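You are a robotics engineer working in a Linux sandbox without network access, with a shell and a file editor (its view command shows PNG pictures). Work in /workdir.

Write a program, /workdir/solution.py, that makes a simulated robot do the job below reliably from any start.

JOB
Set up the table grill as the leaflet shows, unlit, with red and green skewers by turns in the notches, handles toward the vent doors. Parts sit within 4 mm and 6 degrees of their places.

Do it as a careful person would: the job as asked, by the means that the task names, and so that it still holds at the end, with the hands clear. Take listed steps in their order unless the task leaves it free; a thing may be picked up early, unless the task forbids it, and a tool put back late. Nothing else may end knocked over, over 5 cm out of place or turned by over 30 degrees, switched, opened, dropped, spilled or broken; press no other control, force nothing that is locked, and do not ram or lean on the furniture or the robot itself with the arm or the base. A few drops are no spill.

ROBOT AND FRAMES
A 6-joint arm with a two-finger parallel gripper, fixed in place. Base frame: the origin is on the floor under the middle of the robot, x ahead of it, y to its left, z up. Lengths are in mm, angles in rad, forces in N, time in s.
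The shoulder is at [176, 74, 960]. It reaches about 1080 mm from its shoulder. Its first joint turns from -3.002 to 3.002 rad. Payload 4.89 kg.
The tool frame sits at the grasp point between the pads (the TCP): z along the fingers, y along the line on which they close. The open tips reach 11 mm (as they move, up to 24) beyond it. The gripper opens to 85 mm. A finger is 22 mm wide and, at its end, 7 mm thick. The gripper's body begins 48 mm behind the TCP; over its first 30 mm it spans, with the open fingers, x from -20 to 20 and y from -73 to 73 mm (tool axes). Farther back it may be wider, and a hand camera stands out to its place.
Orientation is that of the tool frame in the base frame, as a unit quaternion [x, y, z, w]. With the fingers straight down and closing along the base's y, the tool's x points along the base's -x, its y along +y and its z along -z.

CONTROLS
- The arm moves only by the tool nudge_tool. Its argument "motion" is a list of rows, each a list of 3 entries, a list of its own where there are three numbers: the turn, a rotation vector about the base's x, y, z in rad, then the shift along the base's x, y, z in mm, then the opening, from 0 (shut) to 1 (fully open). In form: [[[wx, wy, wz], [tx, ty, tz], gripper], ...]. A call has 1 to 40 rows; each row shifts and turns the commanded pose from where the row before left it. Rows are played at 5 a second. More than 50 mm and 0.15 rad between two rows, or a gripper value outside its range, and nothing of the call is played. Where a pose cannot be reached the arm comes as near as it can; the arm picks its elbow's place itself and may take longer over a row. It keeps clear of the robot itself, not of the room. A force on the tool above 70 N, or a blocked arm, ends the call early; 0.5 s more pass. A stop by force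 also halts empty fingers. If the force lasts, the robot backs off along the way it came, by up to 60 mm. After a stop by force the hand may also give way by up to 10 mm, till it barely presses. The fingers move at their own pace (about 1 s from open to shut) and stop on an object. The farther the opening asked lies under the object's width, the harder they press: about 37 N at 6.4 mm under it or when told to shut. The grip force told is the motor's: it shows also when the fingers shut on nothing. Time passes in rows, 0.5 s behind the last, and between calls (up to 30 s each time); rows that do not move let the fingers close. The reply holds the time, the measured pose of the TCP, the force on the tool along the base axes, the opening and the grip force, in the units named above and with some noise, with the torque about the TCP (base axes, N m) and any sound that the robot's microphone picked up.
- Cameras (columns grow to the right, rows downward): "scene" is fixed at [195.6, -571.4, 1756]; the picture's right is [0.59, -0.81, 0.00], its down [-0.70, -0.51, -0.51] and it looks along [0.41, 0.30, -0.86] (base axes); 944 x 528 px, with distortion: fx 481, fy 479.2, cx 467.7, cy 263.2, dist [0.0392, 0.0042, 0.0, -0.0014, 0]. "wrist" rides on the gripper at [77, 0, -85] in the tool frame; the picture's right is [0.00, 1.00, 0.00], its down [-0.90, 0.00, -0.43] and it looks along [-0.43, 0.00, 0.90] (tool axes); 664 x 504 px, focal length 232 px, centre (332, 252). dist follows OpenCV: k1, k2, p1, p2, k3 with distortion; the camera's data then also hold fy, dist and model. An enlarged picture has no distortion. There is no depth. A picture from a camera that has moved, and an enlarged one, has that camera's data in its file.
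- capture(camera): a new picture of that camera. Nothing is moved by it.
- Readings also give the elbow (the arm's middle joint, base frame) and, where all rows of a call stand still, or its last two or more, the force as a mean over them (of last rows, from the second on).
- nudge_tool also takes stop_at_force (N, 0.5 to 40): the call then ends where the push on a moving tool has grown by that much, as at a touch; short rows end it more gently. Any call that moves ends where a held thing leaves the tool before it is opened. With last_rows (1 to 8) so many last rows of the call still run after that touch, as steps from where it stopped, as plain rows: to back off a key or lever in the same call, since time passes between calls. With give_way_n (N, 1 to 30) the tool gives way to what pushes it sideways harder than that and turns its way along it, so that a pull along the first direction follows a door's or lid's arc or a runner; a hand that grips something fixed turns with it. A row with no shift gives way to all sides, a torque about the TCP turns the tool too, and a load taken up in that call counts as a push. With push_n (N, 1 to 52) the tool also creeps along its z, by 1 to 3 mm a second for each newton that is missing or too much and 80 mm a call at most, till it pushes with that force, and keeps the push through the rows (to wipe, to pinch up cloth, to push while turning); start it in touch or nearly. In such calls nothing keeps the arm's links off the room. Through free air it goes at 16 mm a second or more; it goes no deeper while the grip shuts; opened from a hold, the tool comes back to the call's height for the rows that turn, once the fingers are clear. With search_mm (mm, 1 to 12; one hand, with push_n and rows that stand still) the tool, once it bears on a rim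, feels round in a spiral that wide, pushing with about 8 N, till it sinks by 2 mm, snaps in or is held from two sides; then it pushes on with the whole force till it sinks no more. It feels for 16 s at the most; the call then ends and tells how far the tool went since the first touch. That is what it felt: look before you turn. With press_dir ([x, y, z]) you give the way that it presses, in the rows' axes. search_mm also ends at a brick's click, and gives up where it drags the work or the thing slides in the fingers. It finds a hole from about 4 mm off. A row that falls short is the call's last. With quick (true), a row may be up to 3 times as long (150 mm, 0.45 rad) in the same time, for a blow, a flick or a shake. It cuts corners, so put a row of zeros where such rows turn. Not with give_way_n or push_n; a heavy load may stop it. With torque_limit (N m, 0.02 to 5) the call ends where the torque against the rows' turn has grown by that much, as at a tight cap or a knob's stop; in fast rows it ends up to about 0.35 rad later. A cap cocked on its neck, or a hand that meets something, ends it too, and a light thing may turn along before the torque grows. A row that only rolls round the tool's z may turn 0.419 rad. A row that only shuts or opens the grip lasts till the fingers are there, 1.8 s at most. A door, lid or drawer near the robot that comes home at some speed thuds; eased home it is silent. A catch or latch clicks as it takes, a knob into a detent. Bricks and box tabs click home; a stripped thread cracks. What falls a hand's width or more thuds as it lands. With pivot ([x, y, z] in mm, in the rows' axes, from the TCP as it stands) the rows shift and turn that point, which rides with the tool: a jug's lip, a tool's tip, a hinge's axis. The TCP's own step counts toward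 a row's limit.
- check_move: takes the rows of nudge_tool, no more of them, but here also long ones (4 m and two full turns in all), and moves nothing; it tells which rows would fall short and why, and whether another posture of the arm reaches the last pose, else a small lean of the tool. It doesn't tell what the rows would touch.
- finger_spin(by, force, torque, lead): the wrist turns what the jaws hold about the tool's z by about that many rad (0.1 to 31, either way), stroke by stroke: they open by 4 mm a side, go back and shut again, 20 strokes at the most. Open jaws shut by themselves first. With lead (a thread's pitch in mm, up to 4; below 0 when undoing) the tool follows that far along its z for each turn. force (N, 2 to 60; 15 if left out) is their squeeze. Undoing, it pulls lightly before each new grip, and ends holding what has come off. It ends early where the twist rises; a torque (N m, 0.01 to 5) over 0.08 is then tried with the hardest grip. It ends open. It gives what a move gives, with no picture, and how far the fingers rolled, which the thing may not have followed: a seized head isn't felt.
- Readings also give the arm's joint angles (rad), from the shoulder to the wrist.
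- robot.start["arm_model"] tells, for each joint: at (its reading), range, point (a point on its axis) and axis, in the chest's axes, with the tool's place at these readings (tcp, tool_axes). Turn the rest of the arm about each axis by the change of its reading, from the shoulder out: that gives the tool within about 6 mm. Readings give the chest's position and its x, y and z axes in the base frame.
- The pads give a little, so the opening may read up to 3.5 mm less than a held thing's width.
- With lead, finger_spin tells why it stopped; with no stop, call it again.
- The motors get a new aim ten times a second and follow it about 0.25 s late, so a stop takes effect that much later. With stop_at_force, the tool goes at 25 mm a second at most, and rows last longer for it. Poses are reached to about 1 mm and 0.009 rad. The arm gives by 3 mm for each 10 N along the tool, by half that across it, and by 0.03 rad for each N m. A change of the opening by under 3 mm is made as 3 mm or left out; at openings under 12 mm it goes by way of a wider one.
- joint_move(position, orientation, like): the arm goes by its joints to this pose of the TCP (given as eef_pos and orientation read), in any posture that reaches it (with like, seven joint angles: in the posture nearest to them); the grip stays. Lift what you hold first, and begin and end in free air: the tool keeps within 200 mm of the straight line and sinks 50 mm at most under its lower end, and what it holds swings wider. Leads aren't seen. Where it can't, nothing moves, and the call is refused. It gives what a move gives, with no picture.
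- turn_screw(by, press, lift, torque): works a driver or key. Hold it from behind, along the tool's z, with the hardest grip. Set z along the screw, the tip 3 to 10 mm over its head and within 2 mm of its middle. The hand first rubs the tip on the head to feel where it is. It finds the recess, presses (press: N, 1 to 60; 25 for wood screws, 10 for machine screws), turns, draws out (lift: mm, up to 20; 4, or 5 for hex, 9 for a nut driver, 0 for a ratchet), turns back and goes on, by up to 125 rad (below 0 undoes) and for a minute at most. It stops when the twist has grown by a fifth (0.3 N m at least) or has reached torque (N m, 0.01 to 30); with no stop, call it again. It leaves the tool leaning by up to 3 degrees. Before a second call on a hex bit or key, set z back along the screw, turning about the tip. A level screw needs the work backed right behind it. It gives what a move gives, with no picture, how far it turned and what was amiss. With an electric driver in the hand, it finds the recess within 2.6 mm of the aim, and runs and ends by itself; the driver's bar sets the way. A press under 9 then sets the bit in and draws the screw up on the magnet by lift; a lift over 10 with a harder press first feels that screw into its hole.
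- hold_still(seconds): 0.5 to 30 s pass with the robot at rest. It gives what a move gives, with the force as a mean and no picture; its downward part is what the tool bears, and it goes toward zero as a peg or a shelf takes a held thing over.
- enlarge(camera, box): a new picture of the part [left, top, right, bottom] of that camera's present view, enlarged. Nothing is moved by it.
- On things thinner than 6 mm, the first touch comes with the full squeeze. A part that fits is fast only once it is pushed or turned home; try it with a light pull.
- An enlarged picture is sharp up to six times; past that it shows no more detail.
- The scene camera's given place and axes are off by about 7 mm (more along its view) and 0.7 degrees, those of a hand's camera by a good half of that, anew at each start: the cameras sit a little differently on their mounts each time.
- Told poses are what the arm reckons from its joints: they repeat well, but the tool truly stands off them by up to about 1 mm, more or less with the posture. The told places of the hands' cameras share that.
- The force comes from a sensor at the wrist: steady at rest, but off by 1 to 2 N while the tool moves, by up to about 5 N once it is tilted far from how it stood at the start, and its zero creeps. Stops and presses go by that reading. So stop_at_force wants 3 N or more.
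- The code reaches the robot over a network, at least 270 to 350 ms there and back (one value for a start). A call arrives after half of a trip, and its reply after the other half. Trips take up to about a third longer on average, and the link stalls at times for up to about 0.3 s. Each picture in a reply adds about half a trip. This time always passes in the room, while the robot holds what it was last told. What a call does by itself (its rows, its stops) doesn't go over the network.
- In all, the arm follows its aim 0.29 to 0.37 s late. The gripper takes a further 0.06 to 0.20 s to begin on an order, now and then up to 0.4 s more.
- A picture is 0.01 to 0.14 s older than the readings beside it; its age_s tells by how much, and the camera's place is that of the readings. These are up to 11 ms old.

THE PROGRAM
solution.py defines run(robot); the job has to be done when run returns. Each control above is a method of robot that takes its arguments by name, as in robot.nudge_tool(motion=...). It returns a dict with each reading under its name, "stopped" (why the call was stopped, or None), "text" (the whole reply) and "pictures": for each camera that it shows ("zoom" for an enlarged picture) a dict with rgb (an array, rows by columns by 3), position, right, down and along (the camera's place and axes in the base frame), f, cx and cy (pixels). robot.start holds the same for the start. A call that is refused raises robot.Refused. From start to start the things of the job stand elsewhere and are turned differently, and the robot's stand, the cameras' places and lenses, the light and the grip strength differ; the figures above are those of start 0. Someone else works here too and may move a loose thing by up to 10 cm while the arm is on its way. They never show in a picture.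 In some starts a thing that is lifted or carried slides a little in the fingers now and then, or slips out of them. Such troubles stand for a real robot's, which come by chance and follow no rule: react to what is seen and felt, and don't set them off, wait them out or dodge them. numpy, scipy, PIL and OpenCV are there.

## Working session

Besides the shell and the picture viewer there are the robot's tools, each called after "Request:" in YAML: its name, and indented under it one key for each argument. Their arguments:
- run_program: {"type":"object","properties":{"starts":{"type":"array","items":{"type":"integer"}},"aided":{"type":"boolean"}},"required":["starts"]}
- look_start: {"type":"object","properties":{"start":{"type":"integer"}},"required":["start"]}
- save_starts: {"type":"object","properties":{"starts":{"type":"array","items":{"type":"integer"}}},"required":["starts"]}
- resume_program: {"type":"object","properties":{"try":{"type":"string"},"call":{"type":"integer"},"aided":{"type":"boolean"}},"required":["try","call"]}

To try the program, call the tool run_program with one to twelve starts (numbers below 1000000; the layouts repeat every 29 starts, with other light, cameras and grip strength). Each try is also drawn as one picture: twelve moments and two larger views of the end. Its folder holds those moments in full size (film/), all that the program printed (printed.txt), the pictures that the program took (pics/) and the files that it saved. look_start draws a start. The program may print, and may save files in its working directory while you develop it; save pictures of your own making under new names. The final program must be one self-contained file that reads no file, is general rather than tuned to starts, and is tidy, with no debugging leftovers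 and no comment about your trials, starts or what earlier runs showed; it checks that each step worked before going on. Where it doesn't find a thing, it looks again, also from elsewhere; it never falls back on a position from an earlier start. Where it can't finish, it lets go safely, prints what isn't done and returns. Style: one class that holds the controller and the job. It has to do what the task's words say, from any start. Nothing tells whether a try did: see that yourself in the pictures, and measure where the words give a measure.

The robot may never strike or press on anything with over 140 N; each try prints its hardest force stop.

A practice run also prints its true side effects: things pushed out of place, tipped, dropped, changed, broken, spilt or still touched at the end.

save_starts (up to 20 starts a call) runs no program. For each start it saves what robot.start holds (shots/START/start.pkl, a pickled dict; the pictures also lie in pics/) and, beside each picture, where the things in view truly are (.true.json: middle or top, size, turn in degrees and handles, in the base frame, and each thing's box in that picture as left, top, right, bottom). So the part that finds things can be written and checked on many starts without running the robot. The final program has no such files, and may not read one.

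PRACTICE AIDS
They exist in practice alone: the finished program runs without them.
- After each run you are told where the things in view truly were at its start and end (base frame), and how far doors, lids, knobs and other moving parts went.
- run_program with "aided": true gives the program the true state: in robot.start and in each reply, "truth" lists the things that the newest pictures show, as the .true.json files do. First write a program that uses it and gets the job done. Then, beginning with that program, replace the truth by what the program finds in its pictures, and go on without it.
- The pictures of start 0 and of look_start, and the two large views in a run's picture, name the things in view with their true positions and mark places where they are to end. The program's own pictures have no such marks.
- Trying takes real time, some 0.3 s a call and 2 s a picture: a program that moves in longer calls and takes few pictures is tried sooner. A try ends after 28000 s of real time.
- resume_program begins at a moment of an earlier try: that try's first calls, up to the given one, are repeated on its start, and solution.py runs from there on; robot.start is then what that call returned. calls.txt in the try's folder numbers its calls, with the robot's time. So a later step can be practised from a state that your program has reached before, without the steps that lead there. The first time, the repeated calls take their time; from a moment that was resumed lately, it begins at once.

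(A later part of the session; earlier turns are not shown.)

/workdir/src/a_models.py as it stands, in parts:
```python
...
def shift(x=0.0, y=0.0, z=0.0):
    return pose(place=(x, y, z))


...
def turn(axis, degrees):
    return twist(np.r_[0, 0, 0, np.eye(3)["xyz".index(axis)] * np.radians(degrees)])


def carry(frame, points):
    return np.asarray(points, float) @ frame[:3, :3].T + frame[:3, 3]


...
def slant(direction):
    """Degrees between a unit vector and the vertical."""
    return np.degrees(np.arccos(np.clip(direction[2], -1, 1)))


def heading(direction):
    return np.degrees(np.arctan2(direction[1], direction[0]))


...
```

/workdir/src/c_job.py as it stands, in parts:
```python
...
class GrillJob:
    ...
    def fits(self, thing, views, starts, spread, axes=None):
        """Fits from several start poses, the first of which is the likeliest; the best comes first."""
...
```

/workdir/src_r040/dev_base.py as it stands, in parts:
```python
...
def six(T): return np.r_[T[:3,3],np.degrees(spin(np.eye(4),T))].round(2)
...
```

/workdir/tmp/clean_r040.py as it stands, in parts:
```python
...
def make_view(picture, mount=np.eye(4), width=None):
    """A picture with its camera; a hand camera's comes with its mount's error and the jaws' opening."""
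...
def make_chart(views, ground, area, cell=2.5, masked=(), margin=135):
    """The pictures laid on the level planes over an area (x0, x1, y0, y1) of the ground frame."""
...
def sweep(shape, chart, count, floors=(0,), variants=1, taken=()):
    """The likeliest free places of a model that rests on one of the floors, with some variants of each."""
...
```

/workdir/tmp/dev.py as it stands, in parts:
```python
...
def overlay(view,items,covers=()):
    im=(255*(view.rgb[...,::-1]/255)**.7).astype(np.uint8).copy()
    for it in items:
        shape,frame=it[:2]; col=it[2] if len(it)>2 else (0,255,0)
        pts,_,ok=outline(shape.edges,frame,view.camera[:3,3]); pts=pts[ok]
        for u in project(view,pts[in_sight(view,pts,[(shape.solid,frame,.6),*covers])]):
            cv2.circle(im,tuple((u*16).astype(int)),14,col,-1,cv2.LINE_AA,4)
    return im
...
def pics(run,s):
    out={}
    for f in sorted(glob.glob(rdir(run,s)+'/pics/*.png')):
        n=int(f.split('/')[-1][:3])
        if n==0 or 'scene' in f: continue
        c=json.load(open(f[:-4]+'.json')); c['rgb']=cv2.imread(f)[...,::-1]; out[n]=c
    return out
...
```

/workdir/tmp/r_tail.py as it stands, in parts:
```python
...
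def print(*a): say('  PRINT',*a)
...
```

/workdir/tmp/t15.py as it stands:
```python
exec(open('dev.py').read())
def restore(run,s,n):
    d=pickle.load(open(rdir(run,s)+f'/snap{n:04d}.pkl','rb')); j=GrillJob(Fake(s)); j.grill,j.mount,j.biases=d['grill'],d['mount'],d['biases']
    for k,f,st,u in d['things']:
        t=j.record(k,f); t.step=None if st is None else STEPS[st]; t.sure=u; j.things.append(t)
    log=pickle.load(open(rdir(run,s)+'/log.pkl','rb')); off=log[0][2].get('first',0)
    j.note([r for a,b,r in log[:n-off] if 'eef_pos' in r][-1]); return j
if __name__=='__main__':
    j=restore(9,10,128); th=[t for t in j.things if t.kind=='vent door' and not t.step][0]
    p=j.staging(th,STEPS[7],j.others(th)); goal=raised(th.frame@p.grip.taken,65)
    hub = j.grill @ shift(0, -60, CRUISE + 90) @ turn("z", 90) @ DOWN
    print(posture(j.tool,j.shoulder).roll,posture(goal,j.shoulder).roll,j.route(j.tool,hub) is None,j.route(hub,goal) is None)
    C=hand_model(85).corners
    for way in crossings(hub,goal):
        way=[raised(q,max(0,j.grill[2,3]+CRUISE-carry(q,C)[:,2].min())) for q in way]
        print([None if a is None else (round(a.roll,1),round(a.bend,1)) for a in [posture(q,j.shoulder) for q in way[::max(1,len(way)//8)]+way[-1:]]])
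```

Request:
resume_program:
  try: "041_start977"
  call: 282
  aided: true

```text
start 977: the program ran to its end; ended at 924 s after 187 calls; force stops 0; side effects: none; picture: runs/042_start977/film.png
truly, at the start (base frame, mm): table grill middle [587.0, -345.0, 803.0], turned -135.0 degrees; ash pan middle [937.0, -66.0, 759.0], turned 144.0 degrees; fire grate middle [820.0, -210.0, 759.0], turned -54.0 degrees; glaze pot middle [579.0, -91.0, 774.0], turned 22.0 degrees; charcoal log middle [333.0, -373.0, 761.0], turned 156.0 degrees; charcoal log middle [288.0, -418.0, 761.0], turned 156.0 degrees; charcoal log middle [243.0, -463.0, 761.0], turned 156.0 degrees; charcoal log middle [197.0, -509.0, 761.0], turned 156.0 degrees; vent door middle [733.0, 54.0, 775.0], turned -135.0 degrees; vent door middle [669.0, -9.0, 775.0], turned -135.0 degrees; notched rail middle [374.0, -230.0, 751.0], turned 45.0 degrees; notched rail middle [480.0, -237.0, 759.0], turned -135.0 degrees; tuna skewer middle [472.0, -477.0, 758.0], turned -135.0 degrees; leek skewer middle [370.0, -579.0, 758.0], turned -135.0 degrees; tuna skewer middle [438.0, -511.0, 758.0], turned -135.0 degrees; leek skewer middle [336.0, -613.0, 758.0], turned -135.0 degrees
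truly, at the end (base frame, mm): table grill middle [587.0, -345.0, 803.0], turned -135.0 degrees; ash pan middle [571.0, -328.0, 787.0], turned 45.0 degrees; fire grate middle [571.0, -327.0, 809.0], turned -135.0 degrees; glaze pot middle [579.0, -91.0, 774.0], turned 22.0 degrees; charcoal log middle [626.0, -301.0, 816.0], turned -90.0 degrees; charcoal log middle [543.0, -384.0, 816.0], turned -90.0 degrees; charcoal log middle [597.0, -272.0, 816.0], turned -90.0 degrees; charcoal log middle [515.0, -354.0, 816.0], turned -90.0 degrees; vent door middle [464.0, -306.0, 800.0], turned -135.0 degrees; vent door middle [549.0, -221.0, 801.0], turned -135.0 degrees; notched rail middle [537.0, -295.0, 859.0], turned 45.0 degrees; notched rail middle [603.0, -360.0, 859.0], turned -135.0 degrees; tuna skewer middle [472.0, -477.0, 758.0], turned -135.0 degrees; leek skewer middle [370.0, -579.0, 758.0], turned -135.0 degrees; tuna skewer middle [438.0, -511.0, 758.0], turned -135.0 degrees; leek skewer middle [336.0, -613.0, 758.0], turned -135.0 degrees
```

```bash
cd /workdir; cut -c1-200 runs/042_start977/dev.txt | grep -v "regard\| grill 0" | head -40
```

```text
[21 t588] INSTALL vent door [ 60.  -80.2]
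[36 t608]  stock rail:0.77 rail:0.75 green:0.74 green:0.71 green:0.68 red s:0.64 red s:0.61 red s:0.59 glaze:0.57
[45 t646]  search_grill [(array([-383.71, -123.28,   53.96,   -1.53, -179.87,    3.02]), np.float64(0.49))]
[51 t658]  locate [-383.69 -123.28   54.05   -0.08 -179.41   -3.18] 0.44
[51 t658]  plan c2.1 w56 lean 13/65 roll 0.6/0.1 in 10.0 out 5.0@66 lift 0 at [-383.69 -123.28   54.05]
[54 t669]  approach 0.25 [0. 0. 0. 0. 0. 0.]
[54 t669]    SETBACK the vent door has moved
  PRINT Setback: the vent door has moved
[54 t669] INSTALL vent door [ 60.  -80.2]
[60 t677]  locate [-384.21 -123.43   54.22    2.53  178.82    0.82] 0.4
[60 t677]  plan c3.4 w56 lean 24/65 roll 0.6/0.1 in 10.0 out 5.0@66 lift 0 at [-384.21 -123.43   54.22]
[63 t688]  approach 0.19 [ 0. -0.  0. -0. -0. -0.]
[63 t688]    SETBACK the vent door has moved
  PRINT Setback: the vent door has moved
[63 t688] INSTALL vent door [ 60.  -80.2]
[69 t698]  locate [-383.86 -123.19   54.01    0.98  179.84   -4.22] 0.45
[69 t698]  plan c3.6 w56 lean 18/55 roll -2.6/0.3 in 10.0 out 5.0@66 lift 0 at [-383.86 -123.19   54.01]
[72 t709]  approach 0.59 [ 0.  0.  0.  0.  0. -0.]
[79 t722]  picked width 56.1 cmd 0.0 N 34.3
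[84 t735]  lower True 25 went [ -0.3  -0.  -12.8] F [1.6, -0.2, 3.8] thing [-240.22  -33.45   54.51 -140.17   -0.03   -0.28]
[88 t742] INSTALL vent door [ 60.  -80.2]
[100 t765]  locate [-239.24   63.18    1.49    1.23  126.52 -127.92] 0.81
[100 t765]  plan c4.2 w16 lean 54/36 roll -2.8/-0.2 in 6.2 out 5.0@26 lift 0 at [-239.24   63.18    1.49]
[103 t774]  approach 0.84 [-0. -0. -0.  0. -0.  0.]
[109 t785]  picked width 15.9 cmd 0.0 N 35.0
[121 t809]  lower True 41.2 went [ -0.1  -0.1 -38.1] F [0.6, -0.6, 2.9] thing [ 60.35 -79.8   26.89   1.17  -0.21  -0.02]
[126 t816]  seated vent door 1 True 0.71 [0.18 0.91 0.73 2.45 0.   0.01]
[126 t816] INSTALL rail [ 0.  46.5]
[126 t816]  plan c4.4 w12 lean 14/0 roll 1.6/1.6 in 9.4 out 3.8@22 lift 0 at [   0.03 -128.48   -0.  ]
[129 t824]  approach 0.78 [ 0.42  0.54  0.27  0.18  0.02 -0.19]
[135 t836]  picked width 12.3 cmd 0.0 N 34.7
[149 t857]  lower True 15.1 went [ -0.8  -0.1 -12.4] F [0.2, -0.6, 1.5] thing [ -0.47  46.03 100.85  -0.04   0.37  -0.01]
[154 t864]  seated rail 1 True 0.82 [-0.14 -0.65  0.05 -0.01 -0.01 -0.04]
[154 t864] INSTALL rail [  0.  -46.5]
[160 t874]  locate [  70.21 -207.38   -7.64    1.26   -0.08    0.12] 0.77
[160 t874]  plan c3.5 w12 lean 1/0 roll 1.4/1.6 in 7.5 out 3.8@22 lift 0 at [  70.21 -207.38   -7.64]
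[163 t884]  approach 0.87 [ 0.12  0.14 -0.21 -0.4   0.08 -0.03]
[169 t896]  picked width 12.0 cmd 0.0 N 34.7
[181 t915]  lower True 16.1 went [  0.1   0.1 -13.4] F [0.3, 0.0, 1.6] thing [  0.73 -46.23 100.65   0.34   0.01   0.13]
[186 t923]  seated rail 1 True 0.75 [ 1.52 -0.99  0.08 -0.01 -0.03  0.19]
```

```bash
cd /workdir; cat tmp/dev.py | head -40; ls runs/042_start977/pics/*.png | sed 's/.*\///' | head -40 | tr '\n' ' '; ls runs/042_start977/snap*; head -3 runs/042_start977/calls.txt; sed -n 283,345p runs/042_start977/calls.txt | grep -n "enl\|capt" | tr '\n' ' '
```

```text
import sys, glob, json, pickle, time
exec(open('/workdir/src/a_models.py').read()); exec(open('/workdir/src/b_vision.py').read())
from mont import mont
np.set_printoptions(suppress=True,precision=2,linewidth=170)
def pic(run,n):
    f=glob.glob(f'/workdir/runs/{run:03d}_*/pics/{n:03d}_*.png')[0]
    c=json.load(open(f[:-4]+'.json')); c['rgb']=cv2.imread(f)[...,::-1]; return c
def overlay(view,items,covers=()):
    im=(255*(view.rgb[...,::-1]/255)**.7).astype(np.uint8).copy()
    for it in items:
        shape,frame=it[:2]; col=it[2] if len(it)>2 else (0,255,0)
        pts,_,ok=outline(shape.edges,frame,view.camera[:3,3]); pts=pts[ok]
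        for u in project(view,pts[in_sight(view,pts,[(shape.solid,frame,.6),*covers])]):
            cv2.circle(im,tuple((u*16).astype(int)),14,col,-1,cv2.LINE_AA,4)
    return im
def true_grill(s):
    g=json.load(open(f'/workdir/shots/{s}/pics/000_scene.true.json'))['things'][0]
    return shift(*g['centre'][:2],748)@turn('z',g['yaw'])@shift(0,-25,0)
def six(T): return np.r_[T[:3,3],np.degrees(spin(np.eye(4),T))].round(2)
def rdir(run,s): return f'/workdir/runs/{run:03d}_start{s}'
def pics(run,s):
    out={}
    for f in sorted(glob.glob(rdir(run,s)+'/pics/*.png')):
        n=int(f.split('/')[-1][:3])
        if n==0 or 'scene' in f: continue
        c=json.load(open(f[:-4]+'.json')); c['rgb']=cv2.imread(f)[...,::-1]; out[n]=c
    return out
def sheet(run,s,ns,cols=3,scale=1.0,out='/workdir/tmp/m.png'):
    mont([glob.glob(rdir(run,s)+f'/pics/{n:03d}_*.png')[0] for n in ns],out,cols,scale)
exec(open('/workdir/src/c_job.py').read())
class Fake:
    def __init__(s,n): s.start=pickle.load(open(f'/workdir/shots/{n%29}/start.pkl','rb'))
def job(run,s):
    j=GrillJob(Fake(s)); j.grill,j.mount=pickle.load(open(rdir(run,s)+'/cal.pkl','rb')); j.things=[j.record('grill',j.grill)]; return j
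NAMES={'charcoal log':'log','notched rail':'rail','tuna skewer':'red skewer','leek skewer':'green skewer'}
def truths(run,s):
    out=[]
    for name,kw,r in pickle.load(open(rdir(run,s)+'/log.pkl','rb')):
        for t in r.get('truth') or []:
            if not any(t['centre']==u['centre'] for u in out): out.append(t)
325_zoom.png 327_scene.png 328_wrist.png 331_zoom.png 334_zoom.png 337_zoom.png 340_zoom.png 343_zoom.png 347_zoom.png 350_zoom.png 353_zoom.png 356_zoom.png 359_zoom.png 362_zoom.png 366_zoom.png 369_zoom.png 372_zoom.png 375_zoom.png 378_zoom.png 382_zoom.png 385_zoom.png 388_zoom.png 391_zoom.png 394_zoom.png 397_zoom.png 401_zoom.png 411_zoom.png 421_zoom.png 424_zoom.png 427_zoom.png 430_zoom.png 433_zoom.png 444_zoom.png 445_zoom.png 447_zoom.png 448_zoom.png 457_zoom.png 460_zoom.png 470_zoom.png 472_zoom.png runs/042_start977/snap0021.pkl
runs/042_start977/snap0054.pkl
runs/042_start977/snap0063.pkl
runs/042_start977/snap0088.pkl
runs/042_start977/snap0126.pkl
runs/042_start977/snap0154.pkl
1 1.4 s check_move
2 5.3 s nudge_tool
3 5.6 s enlarge
2:284 554.4 s capture 3:285 555.1 s capture 6:288 560.9 s enlarge 9:291 565.7 s enlarge 12:294 571.3 s enlarge 15:297 576.8 s enlarge 18:300 582.6 s enlarge 21:303 588.2 s enlarge 24:306 593.2 s enlarge 27:309 597.3 s enlarge 30:312 601.1 s enlarge 33:315 604.9 s enlarge 36:318 608.8 s enlarge 39:321 636.9 s enlarge 42:324 641.6 s enlarge 45:327 646.1 s enlarge 48:330 652.8 s enlarge 51:333 658.1 s enlarge 54:336 669.1 s enlarge 57:339 672.4 s enlarge 60:342 677.8 s enlarge 63:345 688.7 s enlarge 
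```

```bash
cd /workdir/tmp; cat > t55.py <<'EOF'
exec(open("t26.py").read().rsplit("if __name__",1)[0])
j=restore(42,977,54); P=pics(42,977)
def G(T): return six(inv(j.grill)@T).round(1).tolist()
th=[t for t in j.things if t.kind=='vent door' and not t.step][0]; sh=th.shape
true=j.grill@shift(-383.7,-123.3,54)@turn('x',176)
ims=[]
for ns in ((350,353,356,359,362),(366,369,372),(375,378),(382,),(385,388)):
    V=[make_view(P[n],j.mount,85) for n in ns]
    f=j.fits(th,V,[true],(4,4,4,8,8,6))[0]; g=j.fits(th,V,[th.frame],(4,4,4,8,8,6))[0]
    print(ns,'true',round(f.score,2),G(f.frame),'mirror',round(g.score,2))
    if len(ns)<3: ims+=[overlay(v,[(sh,f.frame)]) for v in V]
    ch=make_chart(V,j.grill,(-494,-274,-233,-13),2.0)
    if len(ns)>1: print('   ',[(round(float(q.score),2),round(slant(q.frame[:3,2])),round(heading((inv(j.grill)@q.frame)[:3,0])),carry(inv(j.grill)@q.frame,sh.middle).round().tolist()) for q in sweep(sh,ch,1,(0,-8),10)])
ims.append(ims[0]*0); cv2.imwrite('m.png',cv2.resize(np.vstack([np.hstack(ims[:3]),np.hstack(ims[3:6])]),None,fx=.7,fy=.7,interpolation=cv2.INTER_AREA))
EOF
OMP_NUM_THREADS=1 python3 t55.py
```

```text
(350, 353, 356, 359, 362) true 0.21 [-383.5, -123.4, 54.2, 177.6, -0.5, -1.2] mirror 0.19
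    [(0.38, 174, 0, [-384.0, -117.0, 26.0]), (0.35, 174, 0, [-386.0, -119.0, 18.0]), (0.33, 174, 0, [-374.0, -135.0, 18.0]), (0.31, 174, 0, [-374.0, -135.0, 26.0]), (0.31, 174, 6, [-382.0, -135.0, 18.0]), (0.31, 174, 0, [-366.0, -135.0, 26.0]), (0.3, 0, -179, [-366.0, -129.0, 19.0]), (0.29, 0, -179, [-362.0, -129.0, 27.0]), (0.29, 0, -179, [-384.0, -113.0, 27.0]), (0.29, 174, 6, [-382.0, -135.0, 26.0])]
(366, 369, 372) true 0.43 [-383.7, -123.3, 53.8, 178.0, -1.4, -0.1] mirror 0.45
    [(0.61, 174, -179, [-384.0, -131.0, 26.0]), (0.51, 0, 0, [-382.0, -133.0, 27.0]), (0.51, 174, -179, [-384.0, -123.0, 18.0]), (0.49, 174, 0, [-384.0, -115.0, 26.0]), (0.45, 174, 170, [-386.0, -129.0, 26.0]), (0.44, 0, 0, [-384.0, -127.0, 19.0]), (0.43, 0, -179, [-384.0, -111.0, 27.0]), (0.41, 174, 0, [-386.0, -109.0, 18.0]), (0.39, 90, -89, [-384.0, -127.0, 15.0]), (0.39, 174, 170, [-386.0, -125.0, 18.0])]
(375, 378) true 0.39 [-383.7, -123.3, 54.2, 177.5, -0.8, 0.2] mirror 0.47
    [(0.55, 174, -179, [-384.0, -131.0, 26.0]), (0.51, 0, -4, [-384.0, -133.0, 27.0]), (0.51, 174, 0, [-384.0, -115.0, 26.0]), (0.43, 0, 175, [-384.0, -113.0, 27.0]), (0.42, 0, 6, [-382.0, -133.0, 19.0]), (0.41, 174, 0, [-384.0, -113.0, 18.0]), (0.4, 0, -174, [-386.0, -113.0, 27.0]), (0.4, 174, -174, [-382.0, -131.0, 18.0]), (0.4, 174, -179, [-370.0, -131.0, 26.0]), (0.39, 90, -89, [-384.0, -117.0, 15.0])]
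(382,) true 0.37 [-383.9, -122.8, 53.5, 176.8, -0.7, 0.3] mirror 0.25
(385, 388) true 0.39 [-383.9, -123.2, 53.9, 177.3, -0.8, 0.2] mirror 0.4
    [(0.58, 174, -179, [-384.0, -131.0, 26.0]), (0.51, 0, -4, [-386.0, -133.0, 27.0]), (0.49, 174, 0, [-384.0, -115.0, 26.0]), (0.44, 174, 0, [-384.0, -113.0, 18.0]), (0.43, 0, 175, [-384.0, -113.0, 27.0]), (0.42, 0, 6, [-382.0, -133.0, 19.0]), (0.42, 174, -179, [-370.0, -131.0, 26.0]), (0.42, 174, -179, [-384.0, -127.0, 18.0]), (0.41, 174, -179, [-396.0, -131.0, 26.0]), (0.4, 0, -174, [-386.0, -113.0, 27.0])]
```

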